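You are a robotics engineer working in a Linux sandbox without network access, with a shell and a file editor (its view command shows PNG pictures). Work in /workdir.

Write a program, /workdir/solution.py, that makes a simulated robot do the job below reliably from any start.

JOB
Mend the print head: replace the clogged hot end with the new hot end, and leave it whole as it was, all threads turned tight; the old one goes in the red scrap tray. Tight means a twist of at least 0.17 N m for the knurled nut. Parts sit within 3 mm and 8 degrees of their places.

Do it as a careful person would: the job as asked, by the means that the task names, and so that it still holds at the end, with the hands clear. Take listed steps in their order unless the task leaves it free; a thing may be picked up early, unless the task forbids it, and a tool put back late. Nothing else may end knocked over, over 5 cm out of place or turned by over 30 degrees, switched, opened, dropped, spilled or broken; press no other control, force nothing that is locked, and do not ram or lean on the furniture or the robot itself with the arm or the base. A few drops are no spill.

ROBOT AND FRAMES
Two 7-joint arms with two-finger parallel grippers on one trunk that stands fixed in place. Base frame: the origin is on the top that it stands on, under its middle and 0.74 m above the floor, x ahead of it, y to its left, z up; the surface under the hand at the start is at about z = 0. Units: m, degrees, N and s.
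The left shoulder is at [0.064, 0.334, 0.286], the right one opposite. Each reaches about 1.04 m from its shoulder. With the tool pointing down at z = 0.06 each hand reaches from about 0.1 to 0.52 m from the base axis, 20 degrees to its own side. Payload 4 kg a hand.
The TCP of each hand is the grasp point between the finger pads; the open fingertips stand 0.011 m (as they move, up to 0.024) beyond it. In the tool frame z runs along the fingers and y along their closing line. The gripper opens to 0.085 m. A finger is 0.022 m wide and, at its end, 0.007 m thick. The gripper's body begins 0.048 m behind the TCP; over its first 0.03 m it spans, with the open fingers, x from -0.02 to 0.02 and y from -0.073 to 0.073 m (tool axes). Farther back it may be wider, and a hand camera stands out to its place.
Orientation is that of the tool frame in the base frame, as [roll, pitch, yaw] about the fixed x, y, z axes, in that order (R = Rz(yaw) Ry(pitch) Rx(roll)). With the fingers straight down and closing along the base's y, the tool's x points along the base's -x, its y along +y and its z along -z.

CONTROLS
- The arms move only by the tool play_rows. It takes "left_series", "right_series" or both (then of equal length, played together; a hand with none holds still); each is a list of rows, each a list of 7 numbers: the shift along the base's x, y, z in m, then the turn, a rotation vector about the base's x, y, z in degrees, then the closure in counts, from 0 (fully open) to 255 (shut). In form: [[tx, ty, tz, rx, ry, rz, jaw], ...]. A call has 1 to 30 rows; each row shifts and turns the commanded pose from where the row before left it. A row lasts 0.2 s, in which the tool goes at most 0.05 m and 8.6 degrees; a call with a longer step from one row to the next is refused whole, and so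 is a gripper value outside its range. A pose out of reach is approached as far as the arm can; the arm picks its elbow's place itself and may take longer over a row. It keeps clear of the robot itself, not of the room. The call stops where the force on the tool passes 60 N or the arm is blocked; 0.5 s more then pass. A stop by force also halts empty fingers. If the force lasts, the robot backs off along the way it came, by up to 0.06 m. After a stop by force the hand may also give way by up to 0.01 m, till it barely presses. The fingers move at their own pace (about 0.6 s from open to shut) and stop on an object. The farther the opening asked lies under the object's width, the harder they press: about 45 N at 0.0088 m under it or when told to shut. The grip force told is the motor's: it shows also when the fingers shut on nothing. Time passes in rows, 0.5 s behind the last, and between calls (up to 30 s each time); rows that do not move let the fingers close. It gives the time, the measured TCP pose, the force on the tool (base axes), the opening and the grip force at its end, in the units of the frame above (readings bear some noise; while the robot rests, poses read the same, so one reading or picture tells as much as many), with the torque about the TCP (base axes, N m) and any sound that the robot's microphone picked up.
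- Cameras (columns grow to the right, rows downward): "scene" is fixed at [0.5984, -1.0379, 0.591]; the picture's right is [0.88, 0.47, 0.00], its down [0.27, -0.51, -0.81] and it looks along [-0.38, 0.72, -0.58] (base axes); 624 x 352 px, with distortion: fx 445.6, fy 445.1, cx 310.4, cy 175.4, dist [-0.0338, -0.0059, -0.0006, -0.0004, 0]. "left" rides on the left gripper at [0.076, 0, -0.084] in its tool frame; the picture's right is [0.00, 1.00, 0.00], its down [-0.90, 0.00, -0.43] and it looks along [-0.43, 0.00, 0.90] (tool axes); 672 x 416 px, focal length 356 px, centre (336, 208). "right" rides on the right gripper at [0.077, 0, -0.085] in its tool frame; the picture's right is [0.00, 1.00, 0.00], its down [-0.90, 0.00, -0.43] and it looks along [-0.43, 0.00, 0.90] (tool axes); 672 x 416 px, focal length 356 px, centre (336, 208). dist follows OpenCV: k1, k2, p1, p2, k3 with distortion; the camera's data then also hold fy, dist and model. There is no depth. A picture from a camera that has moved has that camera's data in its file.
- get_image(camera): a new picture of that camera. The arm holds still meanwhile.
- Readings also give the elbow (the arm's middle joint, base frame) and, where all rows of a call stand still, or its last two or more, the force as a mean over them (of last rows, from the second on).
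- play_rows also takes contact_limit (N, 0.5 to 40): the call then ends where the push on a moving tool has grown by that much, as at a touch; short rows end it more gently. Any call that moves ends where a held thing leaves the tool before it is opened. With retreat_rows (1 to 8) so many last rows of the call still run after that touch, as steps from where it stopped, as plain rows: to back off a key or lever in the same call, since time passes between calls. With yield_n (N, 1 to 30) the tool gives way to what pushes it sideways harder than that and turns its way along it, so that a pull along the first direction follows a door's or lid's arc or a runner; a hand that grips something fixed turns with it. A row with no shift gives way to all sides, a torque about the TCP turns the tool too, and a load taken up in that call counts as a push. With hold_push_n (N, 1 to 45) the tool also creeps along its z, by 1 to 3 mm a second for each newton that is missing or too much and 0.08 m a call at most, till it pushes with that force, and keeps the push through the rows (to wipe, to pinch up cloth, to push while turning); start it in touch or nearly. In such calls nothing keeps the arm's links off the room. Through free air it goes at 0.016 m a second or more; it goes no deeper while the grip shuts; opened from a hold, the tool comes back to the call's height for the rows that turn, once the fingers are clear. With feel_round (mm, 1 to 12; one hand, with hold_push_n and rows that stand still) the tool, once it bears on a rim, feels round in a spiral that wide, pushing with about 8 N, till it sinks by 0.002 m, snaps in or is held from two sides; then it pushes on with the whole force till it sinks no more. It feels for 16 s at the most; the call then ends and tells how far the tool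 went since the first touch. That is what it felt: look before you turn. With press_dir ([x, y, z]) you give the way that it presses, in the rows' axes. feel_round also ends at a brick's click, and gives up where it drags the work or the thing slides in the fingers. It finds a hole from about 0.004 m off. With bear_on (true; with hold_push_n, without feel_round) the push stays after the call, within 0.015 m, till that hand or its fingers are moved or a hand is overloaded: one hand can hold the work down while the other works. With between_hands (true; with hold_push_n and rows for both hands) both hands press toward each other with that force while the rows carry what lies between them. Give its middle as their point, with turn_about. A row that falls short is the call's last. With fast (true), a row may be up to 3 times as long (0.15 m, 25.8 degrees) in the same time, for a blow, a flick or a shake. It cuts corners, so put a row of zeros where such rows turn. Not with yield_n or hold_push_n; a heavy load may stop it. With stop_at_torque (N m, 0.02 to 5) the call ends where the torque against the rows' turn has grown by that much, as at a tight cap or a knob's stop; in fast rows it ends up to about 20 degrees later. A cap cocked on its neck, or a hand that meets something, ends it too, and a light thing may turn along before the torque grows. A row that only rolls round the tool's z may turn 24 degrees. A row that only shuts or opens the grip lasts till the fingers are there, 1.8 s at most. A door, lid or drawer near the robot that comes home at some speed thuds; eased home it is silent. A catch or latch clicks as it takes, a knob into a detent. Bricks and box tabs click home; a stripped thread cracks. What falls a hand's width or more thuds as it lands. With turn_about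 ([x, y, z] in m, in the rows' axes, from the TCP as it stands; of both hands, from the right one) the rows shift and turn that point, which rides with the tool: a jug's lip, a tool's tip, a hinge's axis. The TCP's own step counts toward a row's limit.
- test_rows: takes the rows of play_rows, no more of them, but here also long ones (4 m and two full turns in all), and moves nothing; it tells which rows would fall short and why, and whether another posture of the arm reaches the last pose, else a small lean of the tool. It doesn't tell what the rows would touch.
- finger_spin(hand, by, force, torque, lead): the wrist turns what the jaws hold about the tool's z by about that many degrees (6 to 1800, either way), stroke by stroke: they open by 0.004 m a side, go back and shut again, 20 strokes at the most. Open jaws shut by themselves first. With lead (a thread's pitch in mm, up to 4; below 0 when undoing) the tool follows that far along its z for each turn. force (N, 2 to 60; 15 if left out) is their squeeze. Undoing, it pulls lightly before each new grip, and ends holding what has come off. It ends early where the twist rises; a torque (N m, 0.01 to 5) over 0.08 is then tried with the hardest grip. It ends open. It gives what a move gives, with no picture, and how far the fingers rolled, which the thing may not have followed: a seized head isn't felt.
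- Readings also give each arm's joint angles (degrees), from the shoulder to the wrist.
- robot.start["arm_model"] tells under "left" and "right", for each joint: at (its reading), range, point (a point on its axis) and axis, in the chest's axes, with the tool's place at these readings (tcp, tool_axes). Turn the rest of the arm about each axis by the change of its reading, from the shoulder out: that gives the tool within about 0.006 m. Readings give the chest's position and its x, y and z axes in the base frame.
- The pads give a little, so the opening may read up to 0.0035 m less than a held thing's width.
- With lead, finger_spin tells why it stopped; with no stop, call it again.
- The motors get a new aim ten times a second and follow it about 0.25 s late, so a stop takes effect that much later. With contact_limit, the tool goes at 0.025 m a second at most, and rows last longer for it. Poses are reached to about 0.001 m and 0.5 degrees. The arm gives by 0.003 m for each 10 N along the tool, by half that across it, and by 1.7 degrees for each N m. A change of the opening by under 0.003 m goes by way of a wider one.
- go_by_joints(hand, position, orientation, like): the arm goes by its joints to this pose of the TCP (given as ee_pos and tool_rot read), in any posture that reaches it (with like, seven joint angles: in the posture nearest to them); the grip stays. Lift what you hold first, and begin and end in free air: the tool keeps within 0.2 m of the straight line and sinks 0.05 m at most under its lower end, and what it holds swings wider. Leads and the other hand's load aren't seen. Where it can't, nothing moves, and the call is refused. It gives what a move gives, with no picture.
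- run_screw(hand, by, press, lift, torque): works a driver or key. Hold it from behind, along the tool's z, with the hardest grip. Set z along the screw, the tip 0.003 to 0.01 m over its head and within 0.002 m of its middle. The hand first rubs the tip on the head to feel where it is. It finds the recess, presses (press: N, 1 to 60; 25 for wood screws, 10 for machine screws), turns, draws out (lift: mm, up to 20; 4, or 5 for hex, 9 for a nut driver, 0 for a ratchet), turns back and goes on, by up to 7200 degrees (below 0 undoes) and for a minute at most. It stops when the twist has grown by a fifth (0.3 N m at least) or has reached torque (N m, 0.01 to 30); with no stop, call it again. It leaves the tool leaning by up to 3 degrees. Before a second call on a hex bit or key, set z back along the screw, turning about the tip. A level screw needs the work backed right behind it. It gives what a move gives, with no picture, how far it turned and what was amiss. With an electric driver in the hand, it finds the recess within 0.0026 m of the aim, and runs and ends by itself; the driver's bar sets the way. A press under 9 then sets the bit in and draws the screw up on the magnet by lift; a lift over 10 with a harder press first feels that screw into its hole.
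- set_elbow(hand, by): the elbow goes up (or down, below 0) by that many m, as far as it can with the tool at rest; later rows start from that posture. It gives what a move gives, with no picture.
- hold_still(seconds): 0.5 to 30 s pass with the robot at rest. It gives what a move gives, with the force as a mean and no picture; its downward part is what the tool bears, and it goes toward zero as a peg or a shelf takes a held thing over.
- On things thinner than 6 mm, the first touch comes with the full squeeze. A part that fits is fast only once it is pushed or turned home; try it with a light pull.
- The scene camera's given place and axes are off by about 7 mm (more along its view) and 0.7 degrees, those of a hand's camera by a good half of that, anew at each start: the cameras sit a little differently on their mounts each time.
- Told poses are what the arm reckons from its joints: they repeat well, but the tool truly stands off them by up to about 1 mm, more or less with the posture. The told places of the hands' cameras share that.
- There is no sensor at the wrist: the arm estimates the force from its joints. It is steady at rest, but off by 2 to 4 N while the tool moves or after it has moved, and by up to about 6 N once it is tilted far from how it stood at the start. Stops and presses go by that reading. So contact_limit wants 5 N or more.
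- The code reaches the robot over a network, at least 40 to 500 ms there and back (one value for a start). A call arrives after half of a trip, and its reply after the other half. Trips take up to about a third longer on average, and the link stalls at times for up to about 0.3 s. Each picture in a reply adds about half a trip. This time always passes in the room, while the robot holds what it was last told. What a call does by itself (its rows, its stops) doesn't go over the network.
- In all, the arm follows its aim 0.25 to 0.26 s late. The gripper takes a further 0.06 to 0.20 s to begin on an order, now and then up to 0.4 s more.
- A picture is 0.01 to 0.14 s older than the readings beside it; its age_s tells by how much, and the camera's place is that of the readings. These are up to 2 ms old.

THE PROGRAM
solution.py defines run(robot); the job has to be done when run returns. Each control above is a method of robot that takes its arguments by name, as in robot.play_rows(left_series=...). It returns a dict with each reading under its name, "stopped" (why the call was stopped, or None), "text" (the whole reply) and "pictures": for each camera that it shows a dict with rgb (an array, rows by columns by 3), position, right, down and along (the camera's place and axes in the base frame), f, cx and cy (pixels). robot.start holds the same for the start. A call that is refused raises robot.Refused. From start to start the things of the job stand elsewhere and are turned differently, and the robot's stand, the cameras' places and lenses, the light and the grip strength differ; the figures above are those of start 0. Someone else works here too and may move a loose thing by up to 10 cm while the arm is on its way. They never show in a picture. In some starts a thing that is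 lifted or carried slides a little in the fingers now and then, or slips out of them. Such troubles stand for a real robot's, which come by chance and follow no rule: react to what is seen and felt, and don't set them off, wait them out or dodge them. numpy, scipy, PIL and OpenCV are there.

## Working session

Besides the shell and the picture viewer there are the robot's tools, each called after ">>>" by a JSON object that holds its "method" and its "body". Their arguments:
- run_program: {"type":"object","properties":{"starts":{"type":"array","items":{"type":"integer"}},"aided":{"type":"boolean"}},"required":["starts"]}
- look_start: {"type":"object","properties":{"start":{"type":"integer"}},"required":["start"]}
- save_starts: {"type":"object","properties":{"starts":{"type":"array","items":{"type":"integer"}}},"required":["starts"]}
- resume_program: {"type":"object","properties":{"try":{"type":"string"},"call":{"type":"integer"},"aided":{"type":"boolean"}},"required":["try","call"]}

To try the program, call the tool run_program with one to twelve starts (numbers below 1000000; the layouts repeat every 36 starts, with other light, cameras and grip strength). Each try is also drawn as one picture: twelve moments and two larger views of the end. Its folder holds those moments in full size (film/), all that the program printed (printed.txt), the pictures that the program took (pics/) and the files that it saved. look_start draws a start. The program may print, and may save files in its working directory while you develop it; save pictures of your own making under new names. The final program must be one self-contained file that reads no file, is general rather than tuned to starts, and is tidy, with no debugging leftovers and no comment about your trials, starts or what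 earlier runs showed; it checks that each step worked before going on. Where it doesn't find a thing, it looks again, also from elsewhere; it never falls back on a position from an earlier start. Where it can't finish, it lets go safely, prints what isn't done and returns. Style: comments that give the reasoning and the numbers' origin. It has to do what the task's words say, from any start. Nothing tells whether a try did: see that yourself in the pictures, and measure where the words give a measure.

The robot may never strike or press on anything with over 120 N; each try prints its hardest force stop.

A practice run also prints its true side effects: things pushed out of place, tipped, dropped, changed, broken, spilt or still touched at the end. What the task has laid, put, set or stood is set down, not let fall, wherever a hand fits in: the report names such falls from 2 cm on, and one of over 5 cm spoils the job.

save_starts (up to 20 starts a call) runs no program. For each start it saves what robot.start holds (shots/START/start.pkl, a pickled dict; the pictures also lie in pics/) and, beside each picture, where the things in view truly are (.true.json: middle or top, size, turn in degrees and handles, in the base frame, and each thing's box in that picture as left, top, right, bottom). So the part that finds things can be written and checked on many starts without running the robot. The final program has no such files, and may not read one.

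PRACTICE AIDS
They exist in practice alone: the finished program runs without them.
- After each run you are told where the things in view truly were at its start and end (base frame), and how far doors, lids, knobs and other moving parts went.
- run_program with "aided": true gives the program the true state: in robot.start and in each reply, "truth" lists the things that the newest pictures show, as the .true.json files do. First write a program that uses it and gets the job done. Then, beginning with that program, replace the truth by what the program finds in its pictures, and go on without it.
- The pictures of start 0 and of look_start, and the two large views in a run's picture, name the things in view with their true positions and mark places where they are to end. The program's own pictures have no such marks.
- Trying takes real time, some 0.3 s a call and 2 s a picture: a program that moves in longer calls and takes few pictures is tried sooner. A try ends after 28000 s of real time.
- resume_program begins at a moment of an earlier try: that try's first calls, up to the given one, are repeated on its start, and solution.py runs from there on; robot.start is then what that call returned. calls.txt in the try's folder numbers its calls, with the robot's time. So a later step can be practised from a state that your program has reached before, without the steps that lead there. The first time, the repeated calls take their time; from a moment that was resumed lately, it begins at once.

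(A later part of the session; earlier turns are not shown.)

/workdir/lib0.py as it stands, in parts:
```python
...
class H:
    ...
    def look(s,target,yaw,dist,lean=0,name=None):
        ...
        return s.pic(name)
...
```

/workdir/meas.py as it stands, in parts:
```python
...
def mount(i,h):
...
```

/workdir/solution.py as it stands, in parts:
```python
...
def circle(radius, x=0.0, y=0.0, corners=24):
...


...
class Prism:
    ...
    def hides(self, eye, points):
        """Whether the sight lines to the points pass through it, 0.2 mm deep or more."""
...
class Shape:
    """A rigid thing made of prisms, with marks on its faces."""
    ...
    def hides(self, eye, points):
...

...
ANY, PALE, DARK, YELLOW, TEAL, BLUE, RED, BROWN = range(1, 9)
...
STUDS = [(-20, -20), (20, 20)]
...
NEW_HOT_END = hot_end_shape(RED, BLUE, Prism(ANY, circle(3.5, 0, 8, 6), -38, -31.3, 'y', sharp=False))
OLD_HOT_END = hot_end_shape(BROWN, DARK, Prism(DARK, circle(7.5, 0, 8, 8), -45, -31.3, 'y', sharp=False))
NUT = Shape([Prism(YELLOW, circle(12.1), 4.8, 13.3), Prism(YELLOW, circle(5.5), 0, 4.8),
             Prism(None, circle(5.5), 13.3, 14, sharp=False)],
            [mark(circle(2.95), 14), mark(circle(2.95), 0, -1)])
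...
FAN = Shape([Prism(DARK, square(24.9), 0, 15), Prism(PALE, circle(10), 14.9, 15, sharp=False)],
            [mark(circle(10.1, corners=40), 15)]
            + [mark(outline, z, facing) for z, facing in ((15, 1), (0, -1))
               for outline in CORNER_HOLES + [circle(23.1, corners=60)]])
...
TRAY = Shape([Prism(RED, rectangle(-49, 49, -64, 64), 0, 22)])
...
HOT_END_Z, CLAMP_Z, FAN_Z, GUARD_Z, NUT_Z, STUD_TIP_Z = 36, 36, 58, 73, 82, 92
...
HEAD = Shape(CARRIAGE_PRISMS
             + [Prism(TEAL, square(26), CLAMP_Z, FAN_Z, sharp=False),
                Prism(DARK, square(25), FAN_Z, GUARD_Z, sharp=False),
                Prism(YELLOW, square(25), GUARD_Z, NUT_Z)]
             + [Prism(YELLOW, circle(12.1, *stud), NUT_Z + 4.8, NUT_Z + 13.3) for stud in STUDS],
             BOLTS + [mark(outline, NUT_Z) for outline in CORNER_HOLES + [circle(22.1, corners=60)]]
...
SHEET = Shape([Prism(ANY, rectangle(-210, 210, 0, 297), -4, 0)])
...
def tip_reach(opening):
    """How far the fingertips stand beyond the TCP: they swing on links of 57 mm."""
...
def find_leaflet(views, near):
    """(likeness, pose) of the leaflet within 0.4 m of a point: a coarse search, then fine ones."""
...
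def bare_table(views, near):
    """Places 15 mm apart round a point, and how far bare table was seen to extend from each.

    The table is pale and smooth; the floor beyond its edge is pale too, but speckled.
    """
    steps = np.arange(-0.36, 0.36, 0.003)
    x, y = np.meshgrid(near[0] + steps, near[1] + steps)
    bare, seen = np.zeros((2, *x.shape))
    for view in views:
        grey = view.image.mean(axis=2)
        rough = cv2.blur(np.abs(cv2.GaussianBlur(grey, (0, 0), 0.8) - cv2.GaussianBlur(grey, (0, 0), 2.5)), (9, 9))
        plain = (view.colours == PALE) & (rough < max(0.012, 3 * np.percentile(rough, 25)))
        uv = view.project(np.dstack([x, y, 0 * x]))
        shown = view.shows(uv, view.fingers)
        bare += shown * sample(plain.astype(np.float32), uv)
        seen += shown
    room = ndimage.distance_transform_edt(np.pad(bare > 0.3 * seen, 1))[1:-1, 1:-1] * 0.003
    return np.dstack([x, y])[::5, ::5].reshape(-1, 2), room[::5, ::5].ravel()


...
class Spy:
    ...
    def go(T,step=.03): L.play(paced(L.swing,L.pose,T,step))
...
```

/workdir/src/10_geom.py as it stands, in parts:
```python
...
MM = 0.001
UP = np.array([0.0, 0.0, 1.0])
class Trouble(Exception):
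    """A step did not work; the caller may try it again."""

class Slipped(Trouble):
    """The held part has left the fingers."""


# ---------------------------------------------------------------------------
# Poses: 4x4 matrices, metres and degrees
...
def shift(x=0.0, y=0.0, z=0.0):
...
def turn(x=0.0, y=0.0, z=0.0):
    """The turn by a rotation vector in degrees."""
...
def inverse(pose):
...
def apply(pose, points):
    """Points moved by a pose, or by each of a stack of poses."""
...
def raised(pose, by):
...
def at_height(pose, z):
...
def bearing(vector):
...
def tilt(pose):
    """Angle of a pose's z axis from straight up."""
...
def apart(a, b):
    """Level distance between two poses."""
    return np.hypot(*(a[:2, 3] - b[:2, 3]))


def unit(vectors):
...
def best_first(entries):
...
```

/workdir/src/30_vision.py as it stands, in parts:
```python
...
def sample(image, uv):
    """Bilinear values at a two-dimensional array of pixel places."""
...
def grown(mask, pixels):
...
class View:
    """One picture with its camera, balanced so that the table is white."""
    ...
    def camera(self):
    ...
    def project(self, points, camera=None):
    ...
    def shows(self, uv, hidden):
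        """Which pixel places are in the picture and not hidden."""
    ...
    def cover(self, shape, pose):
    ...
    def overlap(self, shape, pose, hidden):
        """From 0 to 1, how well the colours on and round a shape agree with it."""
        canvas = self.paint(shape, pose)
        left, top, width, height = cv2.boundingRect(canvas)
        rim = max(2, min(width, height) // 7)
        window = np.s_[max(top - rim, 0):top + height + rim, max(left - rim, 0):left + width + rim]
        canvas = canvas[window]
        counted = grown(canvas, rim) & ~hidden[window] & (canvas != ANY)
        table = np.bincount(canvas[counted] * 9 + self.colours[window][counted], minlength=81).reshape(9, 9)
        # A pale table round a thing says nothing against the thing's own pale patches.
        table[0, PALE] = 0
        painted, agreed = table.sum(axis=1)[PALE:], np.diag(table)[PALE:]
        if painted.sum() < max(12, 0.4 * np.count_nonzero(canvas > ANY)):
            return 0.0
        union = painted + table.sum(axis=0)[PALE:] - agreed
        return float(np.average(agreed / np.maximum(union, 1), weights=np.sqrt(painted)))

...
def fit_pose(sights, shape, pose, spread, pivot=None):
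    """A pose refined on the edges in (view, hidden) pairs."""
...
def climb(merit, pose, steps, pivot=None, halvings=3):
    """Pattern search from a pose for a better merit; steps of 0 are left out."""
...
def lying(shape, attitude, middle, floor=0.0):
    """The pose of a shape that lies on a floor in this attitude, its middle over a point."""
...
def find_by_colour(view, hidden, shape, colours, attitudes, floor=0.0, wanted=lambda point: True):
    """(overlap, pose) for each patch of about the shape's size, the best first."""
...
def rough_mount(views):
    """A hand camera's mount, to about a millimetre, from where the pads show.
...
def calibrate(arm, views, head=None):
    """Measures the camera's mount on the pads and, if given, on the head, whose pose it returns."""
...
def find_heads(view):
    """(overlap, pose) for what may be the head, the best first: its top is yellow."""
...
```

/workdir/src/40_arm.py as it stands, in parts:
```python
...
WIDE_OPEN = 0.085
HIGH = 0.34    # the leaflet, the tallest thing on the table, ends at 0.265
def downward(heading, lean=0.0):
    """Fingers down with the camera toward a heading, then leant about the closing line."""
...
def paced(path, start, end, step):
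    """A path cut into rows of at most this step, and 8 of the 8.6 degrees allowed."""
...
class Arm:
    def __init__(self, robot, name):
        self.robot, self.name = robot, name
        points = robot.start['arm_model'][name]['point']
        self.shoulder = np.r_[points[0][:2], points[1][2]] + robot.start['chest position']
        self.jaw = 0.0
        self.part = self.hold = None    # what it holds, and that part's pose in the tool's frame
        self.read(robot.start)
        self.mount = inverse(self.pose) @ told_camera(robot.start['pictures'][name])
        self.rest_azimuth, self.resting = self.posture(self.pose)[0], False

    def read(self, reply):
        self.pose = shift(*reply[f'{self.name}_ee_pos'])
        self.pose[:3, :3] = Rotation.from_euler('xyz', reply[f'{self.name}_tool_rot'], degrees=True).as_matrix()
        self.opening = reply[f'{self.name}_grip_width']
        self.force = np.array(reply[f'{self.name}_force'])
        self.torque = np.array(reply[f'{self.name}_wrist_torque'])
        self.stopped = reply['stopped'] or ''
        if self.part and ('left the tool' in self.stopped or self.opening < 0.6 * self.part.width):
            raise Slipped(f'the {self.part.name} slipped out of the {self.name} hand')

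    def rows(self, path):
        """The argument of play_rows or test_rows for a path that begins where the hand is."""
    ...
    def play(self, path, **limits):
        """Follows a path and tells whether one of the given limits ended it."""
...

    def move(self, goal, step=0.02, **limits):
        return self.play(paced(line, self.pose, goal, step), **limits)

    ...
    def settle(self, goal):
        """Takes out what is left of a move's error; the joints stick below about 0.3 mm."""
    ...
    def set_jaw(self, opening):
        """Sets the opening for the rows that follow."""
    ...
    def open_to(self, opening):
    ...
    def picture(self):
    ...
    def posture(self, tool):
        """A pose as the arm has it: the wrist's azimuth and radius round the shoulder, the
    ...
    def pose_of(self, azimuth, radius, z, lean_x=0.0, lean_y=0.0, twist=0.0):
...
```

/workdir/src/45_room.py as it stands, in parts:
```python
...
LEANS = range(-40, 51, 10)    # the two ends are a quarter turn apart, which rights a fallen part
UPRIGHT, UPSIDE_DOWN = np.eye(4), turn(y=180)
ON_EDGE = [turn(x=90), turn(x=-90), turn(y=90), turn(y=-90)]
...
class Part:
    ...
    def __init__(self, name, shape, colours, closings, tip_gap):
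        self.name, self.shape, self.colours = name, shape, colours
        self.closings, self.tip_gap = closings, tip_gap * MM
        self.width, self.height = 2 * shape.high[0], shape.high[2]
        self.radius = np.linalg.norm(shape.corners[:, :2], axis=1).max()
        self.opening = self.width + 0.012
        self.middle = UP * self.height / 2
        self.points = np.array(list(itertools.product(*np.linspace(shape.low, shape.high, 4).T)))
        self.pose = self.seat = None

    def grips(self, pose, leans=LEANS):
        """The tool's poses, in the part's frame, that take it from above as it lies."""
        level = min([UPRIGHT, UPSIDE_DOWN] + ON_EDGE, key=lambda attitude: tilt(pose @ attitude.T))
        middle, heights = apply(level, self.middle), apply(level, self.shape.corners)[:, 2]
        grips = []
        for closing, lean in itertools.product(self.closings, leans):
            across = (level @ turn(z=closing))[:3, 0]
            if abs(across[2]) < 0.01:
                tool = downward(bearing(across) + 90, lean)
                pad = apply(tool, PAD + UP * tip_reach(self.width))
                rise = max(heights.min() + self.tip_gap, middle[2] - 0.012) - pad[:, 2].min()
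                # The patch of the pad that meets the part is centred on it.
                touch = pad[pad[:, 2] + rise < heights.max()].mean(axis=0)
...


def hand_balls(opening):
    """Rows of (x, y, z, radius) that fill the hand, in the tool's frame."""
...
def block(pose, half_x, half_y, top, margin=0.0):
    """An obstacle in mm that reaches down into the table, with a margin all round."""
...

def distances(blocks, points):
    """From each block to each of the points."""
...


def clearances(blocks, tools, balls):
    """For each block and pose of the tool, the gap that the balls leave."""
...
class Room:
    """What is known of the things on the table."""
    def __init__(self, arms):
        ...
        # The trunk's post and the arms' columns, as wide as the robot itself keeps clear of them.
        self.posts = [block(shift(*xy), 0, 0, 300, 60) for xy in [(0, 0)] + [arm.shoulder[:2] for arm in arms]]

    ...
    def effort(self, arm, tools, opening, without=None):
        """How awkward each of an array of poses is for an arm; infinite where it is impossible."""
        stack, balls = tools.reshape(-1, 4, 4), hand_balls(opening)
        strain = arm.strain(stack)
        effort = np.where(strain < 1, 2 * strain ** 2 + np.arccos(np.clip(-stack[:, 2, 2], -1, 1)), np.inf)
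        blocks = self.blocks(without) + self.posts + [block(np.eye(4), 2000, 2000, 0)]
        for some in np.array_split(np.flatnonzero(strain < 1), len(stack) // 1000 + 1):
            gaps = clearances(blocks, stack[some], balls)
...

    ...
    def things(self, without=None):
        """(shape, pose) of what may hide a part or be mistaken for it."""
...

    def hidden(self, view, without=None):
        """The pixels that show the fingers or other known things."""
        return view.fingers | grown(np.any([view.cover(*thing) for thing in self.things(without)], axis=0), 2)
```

View /workdir/runs/009_start24/film.png

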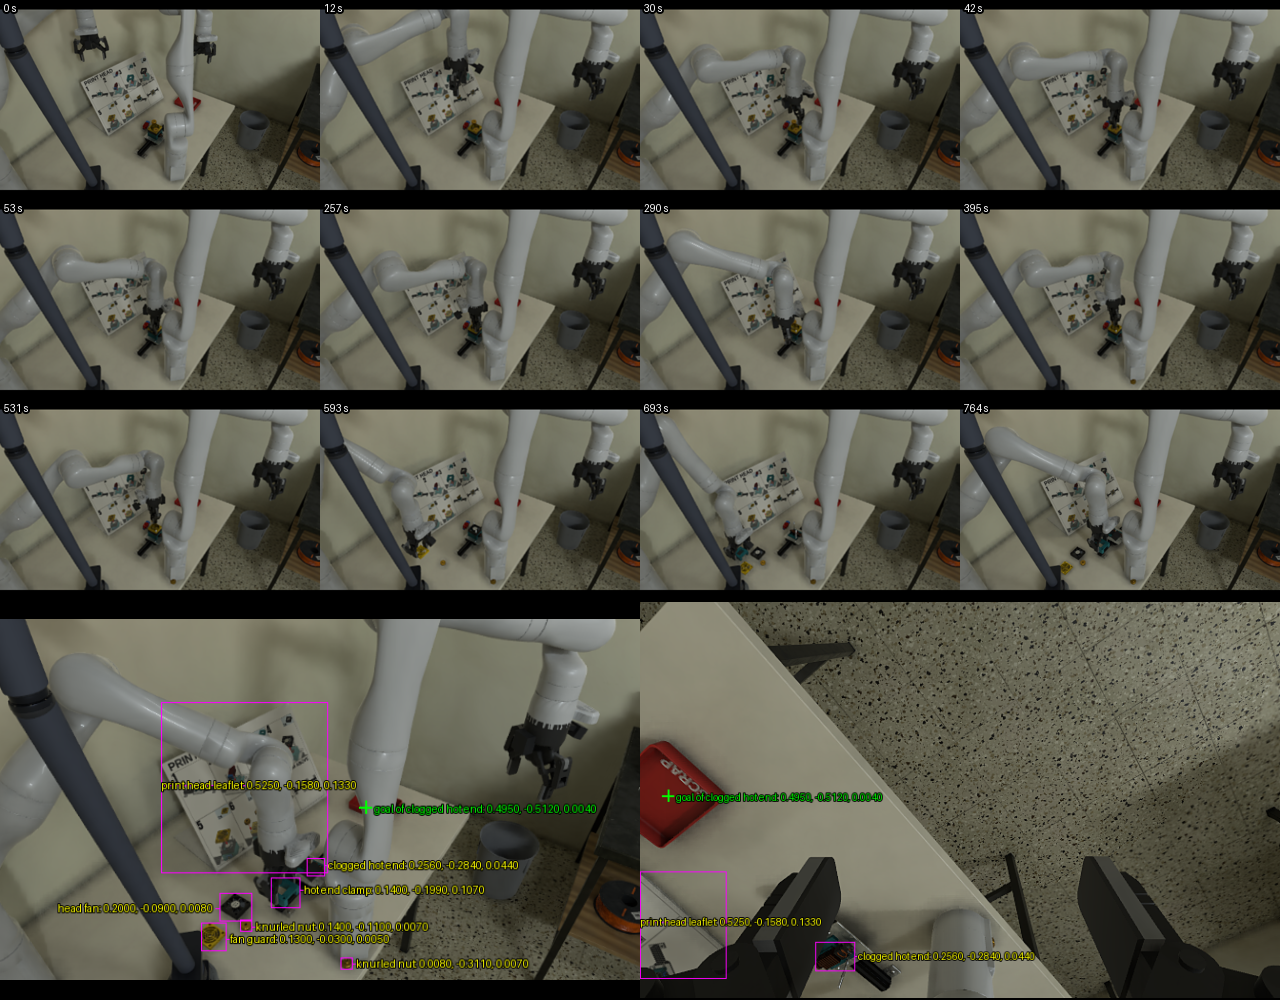

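```bash
cd /workdir; python3 - <<'E'
def sub(p,a,b):
    s=open(p).read(); assert s.count(a)==1,(p,a,s.count(a)); open(p,'w').write(s.replace(a,b))
sub('src/30_vision.py','''        canvas = canvas[window]
        counted = grown(canvas, rim) & ~hidden[window] & (canvas != ANY)
        table = np.bincount(canvas[counted] * 9 + self.colours[window][counted], minlength=81).reshape(9, 9)
''','''        canvas, colours = canvas[window], self.colours[window]
        counted = (~hidden[window] | (canvas == colours)) & ~self.fingers[window]
        counted &= grown(canvas, rim) & (canvas != ANY)
        table = np.bincount(canvas[counted] * 9 + colours[counted], minlength=81).reshape(9, 9)
''')
sub('src/45_room.py','''        """The pixels that show the fingers or other known things."""
        return view.fingers | grown(np.any([view.cover(*thing) for thing in self.things(without)], axis=0), 2)
''','''        """The pixels that the fingers or other known things account for."""
        hidden = view.fingers.copy()
        for shape, pose in self.things(without):
            colours = range(9) if shape is SHEET else [prism.colour for prism in shape.prisms if prism.colour]
            hidden |= grown(view.cover(shape, pose), 4) & np.isin(view.colours, [*colours, DARK])
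        return hidden
''')
sub('src/45_room.py',"0, 0, 300, 60)","0, 0, 1000, 60)")
sub('src/45_room.py','''        strain = arm.strain(stack)
''','''        strain = arm.strain(stack)
        for refused in arm.refused:
            strain[(apart(stack, refused) < 0.02) & (angle_between(stack, refused) < 12)] = 1
''')
sub('src/10_geom.py','''    """Level distance between two poses."""
    return np.hypot(*(a[:2, 3] - b[:2, 3]))
''','''    """Level distance between poses."""
    return np.linalg.norm(a[..., :2, 3] - b[..., :2, 3], axis=-1)


def angle_between(a, b):
    return np.degrees(np.arccos(np.clip(((a * b)[..., :3, :3].sum(axis=(-1, -2)) - 1) / 2, -1, 1)))
''')
sub('src/40_arm.py','''        self.read(robot.start)
''','''        self.refused = []               # poses to which no way was found
        self.read(robot.start)
''')
sub('src/40_arm.py','''    def move(self''','''    def can_follow(self, path):
        picks = np.unique(np.linspace(0, len(path) - 1, 31).round().astype(int))
        return 'fall short' not in self.robot.test_rows(**self.rows([path[i] for i in picks]))['text']

    def move(self''')
sub('src/40_arm.py','''            raise Slipped(f'the {self.part.name} slipped out of the {self.name} hand')
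''','''            part, self.part = self.part, None
            part.pose, part.last_seen = None, self.pose @ self.hold
            raise Trouble(f'the {part.name} slipped out of the {self.name} hand')
''')
sub('src/10_geom.py','''class Slipped(Trouble):
    """The held part has left the fingers."""


''','')
sub('src/45_room.py',"self.pose = self.seat = None","self.pose = self.last_seen = self.seat = None    # no pose while it is held or lost")
E
cat > sub.py <<'E'
def sub(p,a,b):
    import glob
    p=glob.glob(f'/workdir/src/{p}*')[0] if p.isdigit() else p
    s=open(p).read(); assert s.count(a)==1,(p,a,s.count(a)); open(p,'w').write(s.replace(a,b))
E
cat > src/50_mover.py <<'E'
# ---------------------------------------------------------------------------
# Getting about
# ---------------------------------------------------------------------------

class Mover:
    """Takes one hand at a time through free air while the other rests out of the way."""

    def __init__(self, arms, room):
        self.arms, self.room = arms, room

    def travel(self, arm, goal):
        for other in self.arms:
            if other is not arm:
                self.rest(other)
        self._go(arm, goal)

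    def rest(self, arm):
        if not arm.resting:
            self._go(arm, arm.pose_of(arm.rest_azimuth, 0.37, HIGH))
            arm.resting = True

    def _go(self, arm, goal):
        path = next(filter(arm.can_follow, self._routes(arm, goal)), None)
        if path:
            arm.play(path)
        if np.linalg.norm((goal - arm.pose)[:3, 3]) > 4 * MM or angle_between(goal, arm.pose) > 3:
            arm.refused.append(goal)
            raise Trouble(f'the {arm.name} hand cannot get to {goal[:3, 3].round(3)}')

    def _routes(self, arm, goal):
        """Up, across and down, no higher than the things on the way need. The second route
        draws the wrist to mid reach, where it can turn clear of the robot's posts."""
        start, balls, blocks = arm.pose, hand_balls(arm.opening), self.room.blocks() + [TABLE]
        balls = np.vstack([balls, np.c_[apply(arm.hold, arm.part.points), np.zeros(len(arm.part.points))]
                           if arm.part else hand_balls(WIDE_OPEN * (1 - arm.jaw / 255))])
        step = 0.015 if arm.part else 0.035
        low = max(start[2, 3], goal[2, 3])
        drawn_in = [arm.pose_of(p[0], 0.48, *p[2:]) for p in map(arm.posture, (start, goal))]
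        for stops in ([start, goal], [start, *drawn_in, goal]):
            across = np.array([pose for a, b in zip(stops, stops[1:])
                               for pose in paced(arm.swing, at_height(a, low), at_height(b, low), step)])
            gaps = clearances(self.room.posts, across, balls).min(axis=0)
            if gaps.min() < min(0, gaps[0], gaps[-1]):
                continue
            while across[0, 2, 3] < HIGH and clearances(blocks, across, balls).min() < 0.012:
                across = raised(across, 0.005)
            yield [*paced(line, start, across[0], step), *across, *paced(line, across[-1], goal, 0.7 * step)]

    def look_at(self, arm, point, like, without=None, backs=(0.07, 0.11, 0.16)):
        """A view of a point from a pose near to like, with nothing in the way.

        The camera's axis crosses the tool's 0.075 m beyond the TCP, so the tool is aimed at it.
        """
        choices = np.array(list(itertools.product(range(0, 360, 30), (0, 20, -20, 40), backs)))
        tools = np.array([shift(*point) @ downward(bearing(like[:, 1]) + 90 + swing, lean) @ shift(z=-back)
                          for swing, lean, back in choices])
        # Judged 15 mm lower than it is, so that a held part is clear as well.
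        costs = self.room.effort(arm, raised(tools, -0.015), WIDE_OPEN)
        costs += angle_between(tools, like) / 60 + 15 * choices[:, 2] + np.where(arm.strain(tools) < 1, 0, np.inf)
        ring = point + np.c_[circle(0.02, corners=8), np.zeros(8)]
        for i in np.flatnonzero(np.isfinite(costs)):
            costs[i] += 4 * self.room.out_of_sight((tools[i] @ arm.mount)[:3, 3], ring, without).mean()
        if np.isinf(costs.min()):
            raise Trouble(f'the {arm.name} hand cannot look at {point.round(3)}')
        self.travel(arm, tools[costs.argmin()])
        return arm.picture()

    def nearer_arm(self, point):
        """The arm that stands more at ease over a point."""
        def strain(arm):
            tool = shift(*point[:2], 0.12) @ downward(bearing(point - arm.shoulder))
            return arm.strain(tool[None])[0]
        return min(self.arms, key=strain)

    def look_round(self, point):
        """Four views from high over a point, a quarter turn apart: they cover 0.35 m all round."""
        arm = self.nearer_arm(point)
        offset = point - arm.shoulder
        for twist in sorted((-135, -45, 45, 135), reverse=bool(arm.posture(arm.pose)[5] > 0)):
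            poses = np.array([arm.pose_of(bearing(offset), radius, HIGH, twist=twist)
                              for radius in np.arange(0.3, 0.59, 0.02)])
            clear = poses[clearances(self.room.posts, poses, hand_balls(WIDE_OPEN)).min(axis=0) > 0.01]
            if len(clear):
                self.travel(arm, clear[apart(clear, shift(*point)).argmin()])
                yield arm.picture()


E
cat > src/55_finder.py <<'E'
# ---------------------------------------------------------------------------
# Finding things, and finding them again
# ---------------------------------------------------------------------------

LYING = [turn(z=yaw) @ attitude for attitude in [UPRIGHT, UPSIDE_DOWN] + ON_EDGE for yaw in range(0, 360, 15)]
ASKEW = [turn(*vector) for vector in Rotation.random(400, 0).as_rotvec(degrees=True)]
RECOGNISED = 0.55    # a part in its true pose has a likeness of 0.7 to 0.9, anything else under 0.5


class Sighting:
    """Some views of a part, with what other things account for masked out."""

    def __init__(self, room, part, views):
        self.shape, self.views = part.shape, views
        self.hidden = [room.hidden(view, part) for view in views]
        own = [prism.colour for prism in part.shape.prisms if prism.colour] + [DARK]
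        self.covered = [view.fingers | ~grown(~hidden | np.isin(view.colours, own), 2)
                        for view, hidden in zip(views, self.hidden)]

    def overlap(self, pose):
        return np.mean([view.overlap(self.shape, pose, mask) for view, mask in zip(self.views, self.hidden)])

    def support(self, pose):
        return np.mean([view.support(self.shape, pose, mask) for view, mask in zip(self.views, self.covered)])

    def fitted(self, pose, spread, pivot=None):
        """(likeness, pose) after fitting the edges; colours and edges count alike."""
        pose = fit_pose(list(zip(self.views, self.covered)), self.shape, pose, np.add(spread, 0.01), pivot)
        return (self.overlap(pose) + self.support(pose)) / 2, pose

    def tracked(self, pose, spread, pivot=None):
        """The better fit: from where it is expected, or from where its colours lead."""
        near = self.fitted(pose, spread, pivot)
        steps = np.where(np.array(spread) >= 1, 2, 0) * spread
        far = self.fitted(climb(self.overlap, pose, steps, pivot)[1], spread, pivot)
        return far if far[0] > near[0] + 0.03 else near


def nearest_to_rays(eyes, points):
    """The place that is nearest to the sight lines from the eyes through the points."""
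    across = [np.eye(3) - np.outer(ray, ray) for ray in unit(np.subtract(points, eyes))]
    return np.linalg.solve(sum(across), sum(a @ eye for a, eye in zip(across, eyes)))


def hub_label(view, pose):
    """The print on the fan's hub as seen from straight above, scaled for correlation."""
    x, y = np.meshgrid(*[np.linspace(-6.5, 6.5, 33)] * 2)
    patch = sample(view.image.mean(axis=2), view.project(apply(pose, np.dstack([x, y, 15 + 0 * x]) * MM)))
    patch = cv2.GaussianBlur(patch, (0, 0), 1)[np.hypot(x, y) < 7.5]
    return unit(patch - patch.mean())


class Finder:
    def __init__(self, room, mover):
        self.room, self.mover = room, mover
        self.fan_label = None

    def wide_views(self, pose):
        """Views round where a thing was last, then round the head and both ends of its rail."""
        for centre in [pose] + [self.room.head @ shift(x=x) for x in (0, 0.22, -0.22)]:
            yield from self.mover.look_round(centre[:3, 3])

    def find_tray(self, views):
        for view in views:
            hidden = self.room.hidden(view, TRAY)
            for overlap, pose in find_by_colour(view, hidden, TRAY, [RED], LYING[:12])[:1]:
                whole = view.shows(view.project(apply(pose, TRAY.corners)), view.fingers).mean() > 0.6
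                if overlap > 0.7 and whole:
                    self.room.tray = fit_pose([(view, view.fingers)], TRAY, pose, [3, 3, 0.01, 0.01, 0.01, 3])
                    return
        raise Trouble('the scrap tray was not found')

    def glimpses(self, part, view):
        """(overlap, pose) for what may be the part lying on the table, the best first."""
        return find_by_colour(view, self.room.hidden(view, part), part.shape, part.colours, LYING)

    def check(self, arm, part, like):
        """Looks at a part where it should be, and corrects its pose or marks it as lost."""
        view = self.mover.look_at(arm, apply(part.pose, part.middle), like, part)
        spread = [2, 2, 0, 0, 0, 0 if part.shape is NUT and abs(part.pose[2, 2]) > 0.9 else 3]
        likeness, pose = Sighting(self.room, part, [view]).tracked(part.pose, spread)
        if likeness < RECOGNISED:
            part.pose, part.last_seen = None, part.pose
            raise Trouble(f'the {part.name} is not where it was')
        part.pose = self.by_label(part, pose, view)

    def by_label(self, part, pose, view):
        """Only its label tells the fan's four sides apart; it is learnt at the first look."""
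        if part.shape is not FAN or tilt(pose) > 20:
            return pose
        if self.fan_label is None:
            self.fan_label = hub_label(view, pose)
        return max((pose @ turn(z=yaw) for yaw in range(0, 360, 90)),
                   key=lambda turned: hub_label(view, turned) @ self.fan_label)

    def search(self, part):
        """Finds a part that has fallen or was moved, however it lies."""
        for view in self.wide_views(part.last_seen):
            for overlap, pose in self.glimpses(part, view)[:2]:
                if overlap > 0.35 and self.examine(part, apply(pose, part.middle)):
                    return
        raise Trouble(f'the {part.name} was not found')

    def examine(self, part, point):
        """Tells whether the part is near a point, and if so sets its pose from two close views."""
        arm = self.mover.nearer_arm(point)
        outward = bearing(point - arm.shoulder)
        views = [self.mover.look_at(arm, point, downward(outward + twist), part, (0.1, 0.14, 0.18))
                 for twist in (-60, 60)]
        sighting, middles = Sighting(self.room, part, views), []
        for view, hidden in zip(views, sighting.hidden):
            patches = [(area / (0.03 + np.linalg.norm(middle - point)), middle)
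                       for middle, area in view.patches(part.colours, hidden, point[2])]
            if not patches:
                return False
            middles.append(best_first(patches)[0][1])
        middle = nearest_to_rays([view.camera[:3, 3] for view in views], middles)
        flat = [lying(part.shape, attitude, middle) for attitude in LYING]
        free = [shift(*middle) @ attitude @ shift(*-part.middle) for attitude in LYING + ASKEW]
        fits = []
        # Lying flat on the table is the simpler explanation, so it has a head start.
        for poses, spread, bonus in ((flat, [3, 3, 0, 0, 0, 5], 0.04), (free, [3, 3, 3, 6, 6, 6], 0)):
            for pose in sorted(poses, key=sighting.overlap)[-10:]:
                likeness, pose = sighting.tracked(pose, spread, shift(*middle))
                fits.append((likeness + bonus, pose))
        likeness, pose = best_first(fits)[0]
        if likeness > RECOGNISED:
            part.pose = self.by_label(part, part.plainest(pose), views[-1])
        return likeness > RECOGNISED

    def measure_hold(self, arm):
        """Sees how a part sits between the pads: it can slide and swivel in their plane."""
        view = arm.picture()
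        pivot = view.tool @ shift(z=tip_reach(arm.opening) - 0.005)
        spread = [2, 0.2, 2, 0.3, 3, 0 if arm.part.shape is NUT else 0.3]
        likeness, pose = Sighting(self.room, arm.part, [view]).tracked(view.tool @ arm.hold, spread, pivot)
        arm.hold = inverse(view.tool) @ pose
        return likeness


E
cat > src/60_handler.py <<'E'
# ---------------------------------------------------------------------------
# Picking up, carrying and putting down
# ---------------------------------------------------------------------------

TOUCH = 6    # N; the force reading is off by up to 4 N on the move


class Goal:
    """Poses in which a part may be put down, each with its cost, and who may do it how."""

    def __init__(self, poses, costs, arms, leans=LEANS):
        self.poses, self.costs, self.arms, self.leans = np.asarray(poses), np.asarray(costs), arms, leans


class Handler:
    def __init__(self, arms, room, mover, finder):
        self.arms, self.room, self.mover, self.finder = arms, room, mover, finder

    def ways(self, part, poses, goal):
        """For each arm: grips, and what it costs to take the part from each pose to the goal with each."""
        for arm in goal.arms:
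            grips = part.grips(poses[0], goal.leans)
            sides = [(goal.poses, goal.costs[:, None]), (poses, 0)]
            # The shorter list goes first, to rule out grips before the long one is gone through.
            for places, _ in sorted(sides, key=lambda side: len(side[0]))[:1]:
                grips = grips[np.isfinite(self.room.effort(arm, places[:, None] @ grips, part.opening, part)).any(0)]
            give, take = (self.room.effort(arm, places[:, None] @ grips, part.opening, part) + costs
                          for places, costs in sides)
            if len(grips):
                yield arm, grips, take + give.min(axis=0)

    def stopover(self, part, goal, attitudes=(UPRIGHT,)):
        """The best places on the table from which a part can be taken on to a goal."""
        poses, costs = np.zeros((0, 4, 4)), np.zeros(0)
        for attitude in attitudes:
            spots = self.room.spots(part, attitude)
            for _, _, cost in self.ways(part, spots, goal) if len(spots) else ():
                detour = apart(spots, goal.poses[0]) + apart(spots, self.room.head)
                poses, costs = np.vstack([poses, spots]), np.r_[costs, cost.min(axis=1) + 2 * detour]
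        best = np.argsort(costs)[:np.isfinite(costs).sum()]
        return Goal(poses[best], costs[best], self.arms)

    def stages(self, part, goal):
        """The goal, then ever longer ways to it: by a change of grip or arm on the table, by
        two of them, and by standing on its edge first, which turns a part over."""
        yield goal
        for attitudes in ([UPRIGHT], [UPRIGHT], ON_EDGE):
            goal = self.stopover(part, goal, attitudes)
            yield goal

    def bring(self, part, goal):
        """Carries a part until one hand holds it and can put it at the goal: (arm, pose there)."""
        for _ in range(6):
            to_choose_grip, to_choose_place = itertools.tee(self.stages(part, goal))
            arm = next((arm for arm in self.arms if arm.part is part), None) or self.fetch(part, to_choose_grip)
            self.finder.measure_hold(arm)
            stage, pose = self.choose_place(arm, to_choose_place)
            if stage is goal:
                return arm, pose
            self.set_down(arm, pose)
        raise Trouble(f'no fitting grip on the {part.name} came about')

    def choose_grip(self, part, stages):
        for stage in stages:
            ways = [(-cost.min(), arm, grips[cost.argmin()])
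                    for arm, grips, cost in self.ways(part, part.pose[None], stage) if np.isfinite(cost.min())]
            if ways:
                return best_first(ways)[0][1:]
        raise Trouble(f'no hand can take the {part.name} where it lies')

    def choose_place(self, arm, stages):
        for stage in stages:
            if arm in stage.arms and len(stage.poses) and (len(stage.leans) > 1 or arm.part.held_square(arm.hold)):
                tools = stage.poses @ inverse(arm.hold)
                costs = stage.costs + self.room.effort(arm, tools, arm.part.opening)
                costs += angle_between(tools, arm.pose) / 300
                if np.isfinite(costs.min()):
                    return stage, stage.poses[costs.argmin()]
        raise Trouble(f'there is no place for the {arm.part.name} as it is held')

    def fetch(self, part, stages):
        """Picks a part up, after a fresh look at it, and returns the arm that has it."""
        if part.pose is None:
            self.finder.search(part)
        arm, grip = self.choose_grip(part, stages)
        planned = part.pose
        arm.set_jaw(max(part.opening, 0.05))
        self.finder.check(arm, part, planned @ grip)
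        if apart(planned, part.pose) > 0.01 or np.isinf(self.room.effort(arm, part.pose @ grip, part.opening, part)):
            raise Trouble(f'the {part.name} has moved')
        self.straddle(arm, part, part.pose @ grip)
        arm.open_to(0)
        if abs(arm.opening - part.width) > 0.004:    # the pads give by up to 3.5 mm
            self.let_go(arm, part)
            part.pose, part.last_seen = None, part.pose
            raise Trouble(f'the fingers missed the {part.name}')
        self.lift(arm, part, inverse(arm.pose) @ part.pose)
        return arm

    def headroom(self, part, pose):
        """How far a part, or the open fingers, must rise from there to be clear of it and the studs."""
        heights = apply(pose, part.shape.corners)[:, 2]
        top = STUD_TIP_Z * MM if apart(pose, self.room.head) < 0.06 else 0
        return max(top, heights.max()) - heights.min() + 0.004

    def straddle(self, arm, part, tool):
        """Lowers the open fingers on both sides of a part."""
        above = raised(tool, self.headroom(part, part.pose))
        arm.set_jaw(part.opening)
        self.mover.travel(arm, above)
        arm.settle(above)
        if arm.move(tool, 4 * MM, contact_limit=TOUCH + 2) and arm.pose[2, 3] > tool[2, 3] + 2 * MM:
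            arm.move(above)
            part.pose, part.last_seen = None, part.pose
            raise Trouble(f'the fingers met something above the {part.name}')
        arm.settle(tool)

    def lift(self, arm, part, hold):
        rise = self.headroom(part, part.pose) + 0.004
        arm.part, arm.hold, part.pose = part, hold, None
        if arm.move(raised(arm.pose, rise), 4 * MM, contact_limit=15):
            part.pose = arm.pose @ hold
            self.let_go(arm, part)
            raise Trouble(f'the {part.name} is caught')

    def let_go(self, arm, part):
        arm.part = None
        arm.open_to(max(part.opening, min(arm.opening + 0.008, WIDE_OPEN)))
        arm.move(raised(arm.pose, self.headroom(part, part.pose)), 0.008)

    def set_down(self, arm, pose):
        """Lowers the held part until it is felt to stand, and lets go."""
        part, tool = arm.part, pose @ inverse(arm.hold)
        self.mover.travel(arm, raised(tool, 0.025))
        self.finder.measure_hold(arm)
        gap = apply(arm.pose @ arm.hold, part.shape.corners)[:, 2].min() - apply(pose, part.shape.corners)[:, 2].min()
        tool = raised(arm.pose, -gap)
        if self.lower(arm, tool) > 4 * MM:
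            arm.move(raised(arm.pose, 0.03), 0.008)
            self.room.place_room[np.linalg.norm(self.room.places - pose[:2, 3], axis=1) < 0.05] = 0
            raise Trouble(f'something lies where the {part.name} was to go')
        part.pose = lying(part.shape, pose, apply(arm.pose @ arm.hold, (part.shape.low + part.shape.high) / 2),
                          apply(pose, part.shape.corners)[:, 2].min())
        self.let_go(arm, part)

    def lower(self, arm, tool, step=3 * MM):
        """Goes down to a touch at about this pose, and tells how far above it the hand stopped.

        A stop comes 0.25 s late and each mm beyond a touch adds 3 N, so the end is taken slowly.
        """
        if not arm.move(raised(tool, 3 * MM), step, contact_limit=TOUCH):
            arm.move(raised(arm.pose, -0.009), 0.8 * MM, contact_limit=TOUCH)
        return arm.pose[2, 3] - tool[2, 3]


E
cat > src/70_job.py <<'E'
# ---------------------------------------------------------------------------
# The job
# ---------------------------------------------------------------------------

PITCH = 0.8    # mm: the studs are M5


class Job:
    def __init__(self, robot):
        self.robot = robot
        self.arms = [Arm(robot, 'left'), Arm(robot, 'right')]
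        self.room = Room(self.arms)
        self.mover = Mover(self.arms, self.room)
        self.finder = Finder(self.room, self.mover)
        self.handler = Handler(self.arms, self.room, self.mover, self.finder)
        self.worker = None    # the arm that works on the head

    def steps(self):
        room = self.room
        stack = [room.guard, room.fan, room.clamp]
        return ([('find the things', self.survey), ('measure the head', self.measure_head)]
                + [(f'take off the {part.name}', self.take_off, part) for part in room.nuts + stack]
                + [('see how the hot end lies', self.find_old), ('scrap the clogged hot end', self.scrap_old)]
                + [(f'fit the {part.name}', self.fit, part) for part in [room.new] + stack[::-1]]
                + [step for nut in room.nuts for step in ((f'put on the {nut.name}', self.fit, nut),
                                                          (f'tighten the {nut.name}', self.tighten, nut))])

    def survey(self):
        room, pictures = self.room, self.robot.start['pictures']
        for arm in self.arms:
            view = View(pictures[arm.name], arm)
            arm.mount = rough_mount([view])
            calibrate(arm, [view])
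        scene = View(pictures['scene'])
        rough = find_heads(scene)[0][1]
        self.worker = self.mover.nearer_arm(rough[:3, 3])
        for arm in self.arms:
            if arm is not self.worker:
                arm.rest_azimuth = np.copysign(80, arm.shoulder[1])
        views = list(self.mover.look_round(rough[:3, 3]))
        self.worker.mount = rough_mount(views)
        calibrate(self.worker, views)
        head = best_first(entry for view in views for entry in find_heads(view))[0][1]
        room.head = calibrate(self.worker, views, head)
        self.place_seats()
        scene.told = shift(*(room.head - rough)[:3, 3]) @ scene.told
        likeness, room.leaflet = find_leaflet(views + [scene], room.head[:3, 3])
        room.places, room.place_room = bare_table(views, room.head[:3, 3])
        self.finder.find_tray(itertools.chain(views, self.finder.wide_views(room.head @ shift(x=0.22))))
        found = best_first(entry for view in views for entry in self.finder.glimpses(room.new, view))
        room.new.last_seen = room.head
        if found and found[0][0] > 0.5:
            room.new.pose = room.new.plainest(found[0][1])
        else:
            self.finder.search(room.new)

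    def measure_head(self):
        room, arm = self.room, self.worker
        middle = apply(room.head, UP * 0.06)
        outward = bearing(middle - arm.shoulder)
        views = [self.mover.look_at(arm, middle, downward(outward + twist), backs=(0.08, 0.12))
                 for twist in sorted((-110, 0, 110), reverse=bool(arm.posture(arm.pose)[5] > 0))]
        for _ in range(2):
            room.head = calibrate(arm, views, room.head)
        self.place_seats()

    def place_seats(self):
        room = self.room
        seats = [(*stud, NUT_Z) for stud in STUDS] + [(0, 0, z) for z in (GUARD_Z, FAN_Z, CLAMP_Z)]
        for part, seat in zip(room.parts, seats):
            part.pose = part.seat = room.head @ shift(*np.multiply(seat, MM))

    def over_nut(self, nut, twist):
        axis = nut.pose[:3, 3]
        return (shift(*axis + UP * (nut.tip_gap + tip_reach(nut.width)))
                @ downward(bearing(axis - self.worker.shoulder) + twist))

    def unscrew(self, nut):
        arm = self.worker
        self.handler.straddle(arm, nut, self.over_nut(nut, -45))
        for _ in range(6):
            arm.read(self.robot.finger_spin(hand=arm.name, by=-1800, force=30, lead=-PITCH))
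            if 'come off' in arm.stopped:
                arm.set_jaw(0)
                hold = shift(z=nut.tip_gap + tip_reach(nut.width)) @ turn(x=180)
                nut.pose = arm.pose @ hold
                self.handler.lift(arm, nut, hold)
                return
        raise Trouble(f'the {nut.name} does not come off')

    def seat_goal(self, part):
        return Goal([part.seat], [0], [self.worker], [0])

    def take_off(self, part):
        if part.shape is NUT and part.pose is part.seat:
            self.unscrew(part)
        self.handler.set_down(*self.handler.bring(part, self.handler.stopover(part, self.seat_goal(part))))

    def find_old(self):
        room, arm = self.room, self.worker
        seat = raised(room.head, HOT_END_Z * MM)
        view = self.mover.look_at(arm, apply(seat, room.old.middle), arm.pose, room.old, (0.09, 0.13))
        sighting = Sighting(room, room.old, [view])
        likeness, pose = best_first(sighting.fitted(seat @ turn(z=yaw), [1, 1, 0, 0, 0, 1]) for yaw in (0, 180))[0]
        if likeness < RECOGNISED:
            raise Trouble('the clogged hot end was not seen in the head')
        room.old.pose = pose
        room.new.seat = seat @ turn(z=0 if angle_between(pose, seat) < 90 else 180)

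    def scrap_old(self):
        room, old = self.room, self.room.old
        poses = np.array([lying(old.shape, turn(z=yaw), (x, y), 0.004) for yaw in range(0, 360, 15)
                          for x in (0, -0.015, 0.015) for y in (0, -0.015, 0.015)])
        margins = ([0.046, 0.061] - np.abs(apply(poses, old.shape.corners)[..., :2])).min(axis=(1, 2))
        goal = Goal(room.tray @ poses[margins > 0.005], -50 * margins[margins > 0.005], self.arms)
        arm, pose = self.handler.bring(old, goal)
        before = room.tray
        view = self.mover.look_at(arm, before[:3, 3], pose @ inverse(arm.hold), TRAY, (0.12, 0.16))
        view.fingers |= grown(view.cover(old.shape, view.tool @ arm.hold), 4)
        self.finder.find_tray(itertools.chain([view], self.finder.wide_views(before)))
        if apart(before, room.tray) > 0.004:
            raise Trouble('the tray has moved')
        self.handler.set_down(arm, pose)
        self.finder.check(arm, old, arm.pose)

    def fit(self, part):
        arm, seat = self.handler.bring(part, self.seat_goal(part))
        rise = self.handler.headroom(part, seat)
        self.mover.travel(arm, raised(seat @ inverse(arm.hold), rise + 0.006))
        for dx, dy in [(0, 0), (0, 0)] + list(circle(1.2 * MM, corners=6)):
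            self.finder.measure_hold(arm)
            tool = seat @ shift(dx, dy) @ inverse(arm.hold)
            arm.move(raised(tool, rise))
            arm.settle(raised(tool, rise))
            short = self.handler.lower(arm, raised(tool, 0.005) if part.shape is NUT else tool, 1.5 * MM)
            if short < 1.5 * MM:
                part.pose = raised(seat, 0.005) if part.shape is NUT else seat
                if part.shape is not NUT:
                    self.handler.let_go(arm, part)
                    self.finder.check(arm, part, arm.pose)
                return
            arm.move(at_height(arm.pose, tool[2, 3] + rise), 4 * MM)
        raise Trouble(f'the {part.name} does not go in')

    def tighten(self, nut):
        raise SystemExit

    def attempt(self, action, *arguments):
        for _ in range(5):
            try:
                return action(*arguments)
            except Trouble as trouble:
                print(f'Trying again: {trouble}.')
        return action(*arguments)


def run(robot):
    job = Job(robot)
    for name, *step in job.steps():
        job.attempt(*step)
E
python3 - <<'E'
import sys; sys.path.insert(0,'/workdir')
from sub import sub
sub('45','''    def grips(self''','''    def plainest(self, pose):
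        """Of the poses that look alike, a hot end's more upright one, and a nut's with x level."""
        if self.shape is NUT:
            return pose @ turn(z=bearing(pose[2, :2]) + 90)
        if self.shape in (NEW_HOT_END, OLD_HOT_END) and tilt(pose) > 90:
            return pose @ shift(z=self.height) @ UPSIDE_DOWN
        return pose

    def held_square(self, hold):
        """Whether it sits straight enough in the fingers to be fitted; a nut is spun about their axis."""
        off_axis, lean = (1.2 * MM, 4) if self.shape is NUT else (6 * MM, 10)
        return abs(apply(hold, self.middle)[0]) < off_axis and tilt(hold) > 180 - lean

    def grips(self''')
sub('45','''def distances(blocks''','''TABLE = block(np.eye(4), 2000, 2000, 0)


def distances(blocks''')
sub('45',"[block(np.eye(4), 2000, 2000, 0)]","[TABLE]")
sub('45','''    def hidden(self''','''    def out_of_sight(self, eye, points, without=None):
        return np.any([shape.hides(apply(inverse(pose), eye), apply(inverse(pose), points))
                       for shape, pose in self.things(without)], axis=0)

    def hidden(self''')
sub('35',"Places 15 mm apart","Places 24 mm apart")
sub('35',"[::5, ::5].reshape(-1, 2), room[::5, ::5]","[::8, ::8].reshape(-1, 2), room[::8, ::8]")
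E
cat > dbg.py <<'E'


# ======================= development hooks =======================
import pickle, time, os, sys, traceback
RESUME = None
_log = open('log.txt', 'w')
def log(*a): print(*a, file=_log, flush=True)
def ps(T):
    return 'None' if T is None else '%s y%.1f t%.1f' % ((T[:3, 3] * 1000).round(1).tolist(), bearing(T[:, 0]), tilt(T))
def hs(H):
    R = H @ turn(x=180); return '%s lean %.1f roll %.1f' % ((H[:3, 3] * 1000).round(2).tolist(), np.degrees(np.arctan2(R[0, 2], R[2, 2])), np.degrees(np.arcsin(R[1, 2])))
class Spy:
    def __init__(s, r): s.r = r; s.start = r.start; s.Refused = r.Refused; s.n = 0; s.t = 0; s.truth = None; s.pics = 0
    def __reduce__(s): return (_spy, ())
    def __getattr__(s, n):
        if n.startswith('__'): raise AttributeError(n)
        def f(**k):
            o = getattr(s.r, n)(**k); s.n += 1; s.t = o.get('time') or s.t; s.last = o
            if n == 'get_image': s.truth = o.get('truth'); s.pics += 1; s.pic = o['pictures'][k['camera']]
            else:
                ex = [x for x in o['text'].split('\n') if not x.startswith(('left_', 'right_', 'chest', 'time', 'every row')) and 'joints allow' not in x]
                h = k.get('hand') or ('left' if 'left_series' in k else 'right')
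                if ex: log('      #%d t%.0f %s' % (s.n, s.t, n), '; '.join(ex)[:260], *([o[h + '_ee_pos'], 'w', o[h + '_grip_width'], 'F', o[h + '_force'], 'T', o[h + '_wrist_torque']] if 'left_force' in o else []))
            return o
        return f
def _spy(): return SPY
def hook(owner, name, after=None, before=None):
    old = owner[name] if isinstance(owner, dict) else getattr(owner, name)
    def new(*a, **k):
        if before: before(*a, **k)
        t0 = time.process_time(); r = old(*a, **k)
        if after: after(r, time.process_time() - t0, *a, **k)
        return r
    new.__name__ = name
    owner.__setitem__(name, new) if isinstance(owner, dict) else setattr(owner, name, new)
def _pic(v, dt, arm):
    v.n = SPY.pics; p = dict(SPY.pic); p['rgb'] = cv2.imencode('.png', p['rgb'])[1]
    pickle.dump(dict(pic=p, job=JOB, arm=arm, truth=SPY.truth), open('p%03d.pkl' % v.n, 'wb'))
hook(Arm, 'picture', _pic)
def _fit(r, dt, s, pose, *a):
    if len(s.views) == 1: log('      tracked p%d like %.2f (ov %.2f sup %.2f) moved %s %.1f deg' % (s.views[0].n, r[0], s.overlap(r[1]), s.support(r[1]), ((r[1] - pose)[:3, 3] * 1000).round(1), angle_between(r[1], pose)))
hook(Sighting, 'tracked', _fit)
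hook(Finder, 'measure_hold', lambda r, dt, s, arm, *a: log('    hold', arm.part.name, hs(arm.hold)))
hook(Finder, 'check', lambda r, dt, s, arm, part, *a: log('    check', part.name, ps(part.pose), '| seat', ps(None if part.seat is None else inverse(part.seat) @ part.pose)))
hook(Finder, 'examine', lambda r, dt, s, part, pt: log('    examine p%d' % SPY.pics, part.name, pt.round(3), r, ps(part.pose), 'cpu %.1f' % dt))
hook(Finder, 'find_tray', lambda r, dt, s, v: log('    tray', ps(s.room.tray)))
def _lab(r, dt, s, part, pose, view):
    if part.shape is FAN and tilt(pose) < 20: log('    label', [round(float(hub_label(view, pose @ turn(z=y)) @ s.fan_label), 2) for y in range(0, 360, 90)])
hook(Finder, 'by_label', _lab)
hook(Handler, 'choose_grip', lambda r, dt, s, part, *a: log('    grip', part.name, r[0].name, r[0].posture(part.pose @ r[1]).round(2), 'cpu %.1f' % dt))
hook(Handler, 'choose_place', lambda r, dt, s, arm, *a: log('    place', ps(r[1]), len(r[0].poses), 'cpu %.1f' % dt))
hook(Handler, 'lower', lambda r, dt, s, arm, tool, *a: log('    lower short %.1f off %s F %s' % (r * 1000, ((arm.pose - tool)[:2, 3] * 1000).round(1), arm.force)))
hook(Handler, 'lift', before=lambda s, arm, part, hold: log('    lift', part.name, 'w', arm.opening, hs(hold)))
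hook(globals(), 'find_leaflet', lambda r, dt, *a: log('    leaflet %.2f' % r[0], ps(r[1]), 'cpu %.1f' % dt))
hook(globals(), 'calibrate', lambda r, dt, arm, views, head=None: r is None or log('    head', ps(r), 'mount', (arm.mount[:3, 3] * 1000).round(1), 'sup', [round(v.support(HEAD, r, v.fingers), 2) for v in views]))
_print = print
def print(*a, **k):
    _print(*a, **k)
    if 'file' not in k: _print('PRINT', *a, file=_log, flush=True)
_shapes = {k: v for k, v in globals().items() if isinstance(v, Shape)}
def _shape(k): return _shapes[k]
Shape.__reduce__ = lambda s: (_shape, ([k for k, v in _shapes.items() if v is s][0],))
import types
_m = types.ModuleType('sol'); sys.modules['sol'] = _m
for _k, _v in list(globals().items()):
    if getattr(_v, '__module__', None) == __name__ and isinstance(_v, (type, types.FunctionType)): _v.__module__ = 'sol'; setattr(_m, _k, _v)
_init, _steps, _attempt, _run = Job.__init__, Job.steps, Job.attempt, run
def init(s, robot):
    global JOB
    if RESUME: s.__dict__.update(pickle.load(open(RESUME, 'rb')).__dict__)
    else: _init(s, robot); s.done = 0
    JOB = s
def attempt(s, action, *a):
    log('STEP', s.done, action.__name__, *[p.name for p in a], 'call', SPY.n, 't %.0f' % SPY.t, 'cpu %.0f' % time.process_time())
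    pickle.dump(s, open('job%02d.pkl' % s.done, 'wb'))
    r = _attempt(s, action, *a); s.done += 1
    return r
Job.__init__, Job.attempt, Job.steps = init, attempt, lambda s: _steps(s)[s.done:]
def run(robot):
    global SPY
    SPY = Spy(robot)
    try: _run(SPY)
    except SystemExit: pass
    except Exception: log(traceback.format_exc()); raise
    log('END call', SPY.n, 't %.0f' % SPY.t, 'cpu %.0f' % time.process_time())
E
cat > mk.sh <<'E'
#!/bin/bash
# usage: mk.sh [extra files]   builds solution.py with the development hooks
cd /workdir; cat src/*.py dbg.py "$@" > solution.py; cd /tmp && python3 -c "import sys; sys.path.insert(0,'/workdir'); import solution"
E
chmod +x mk.sh; ./mk.sh
```

```text
(no output)
```

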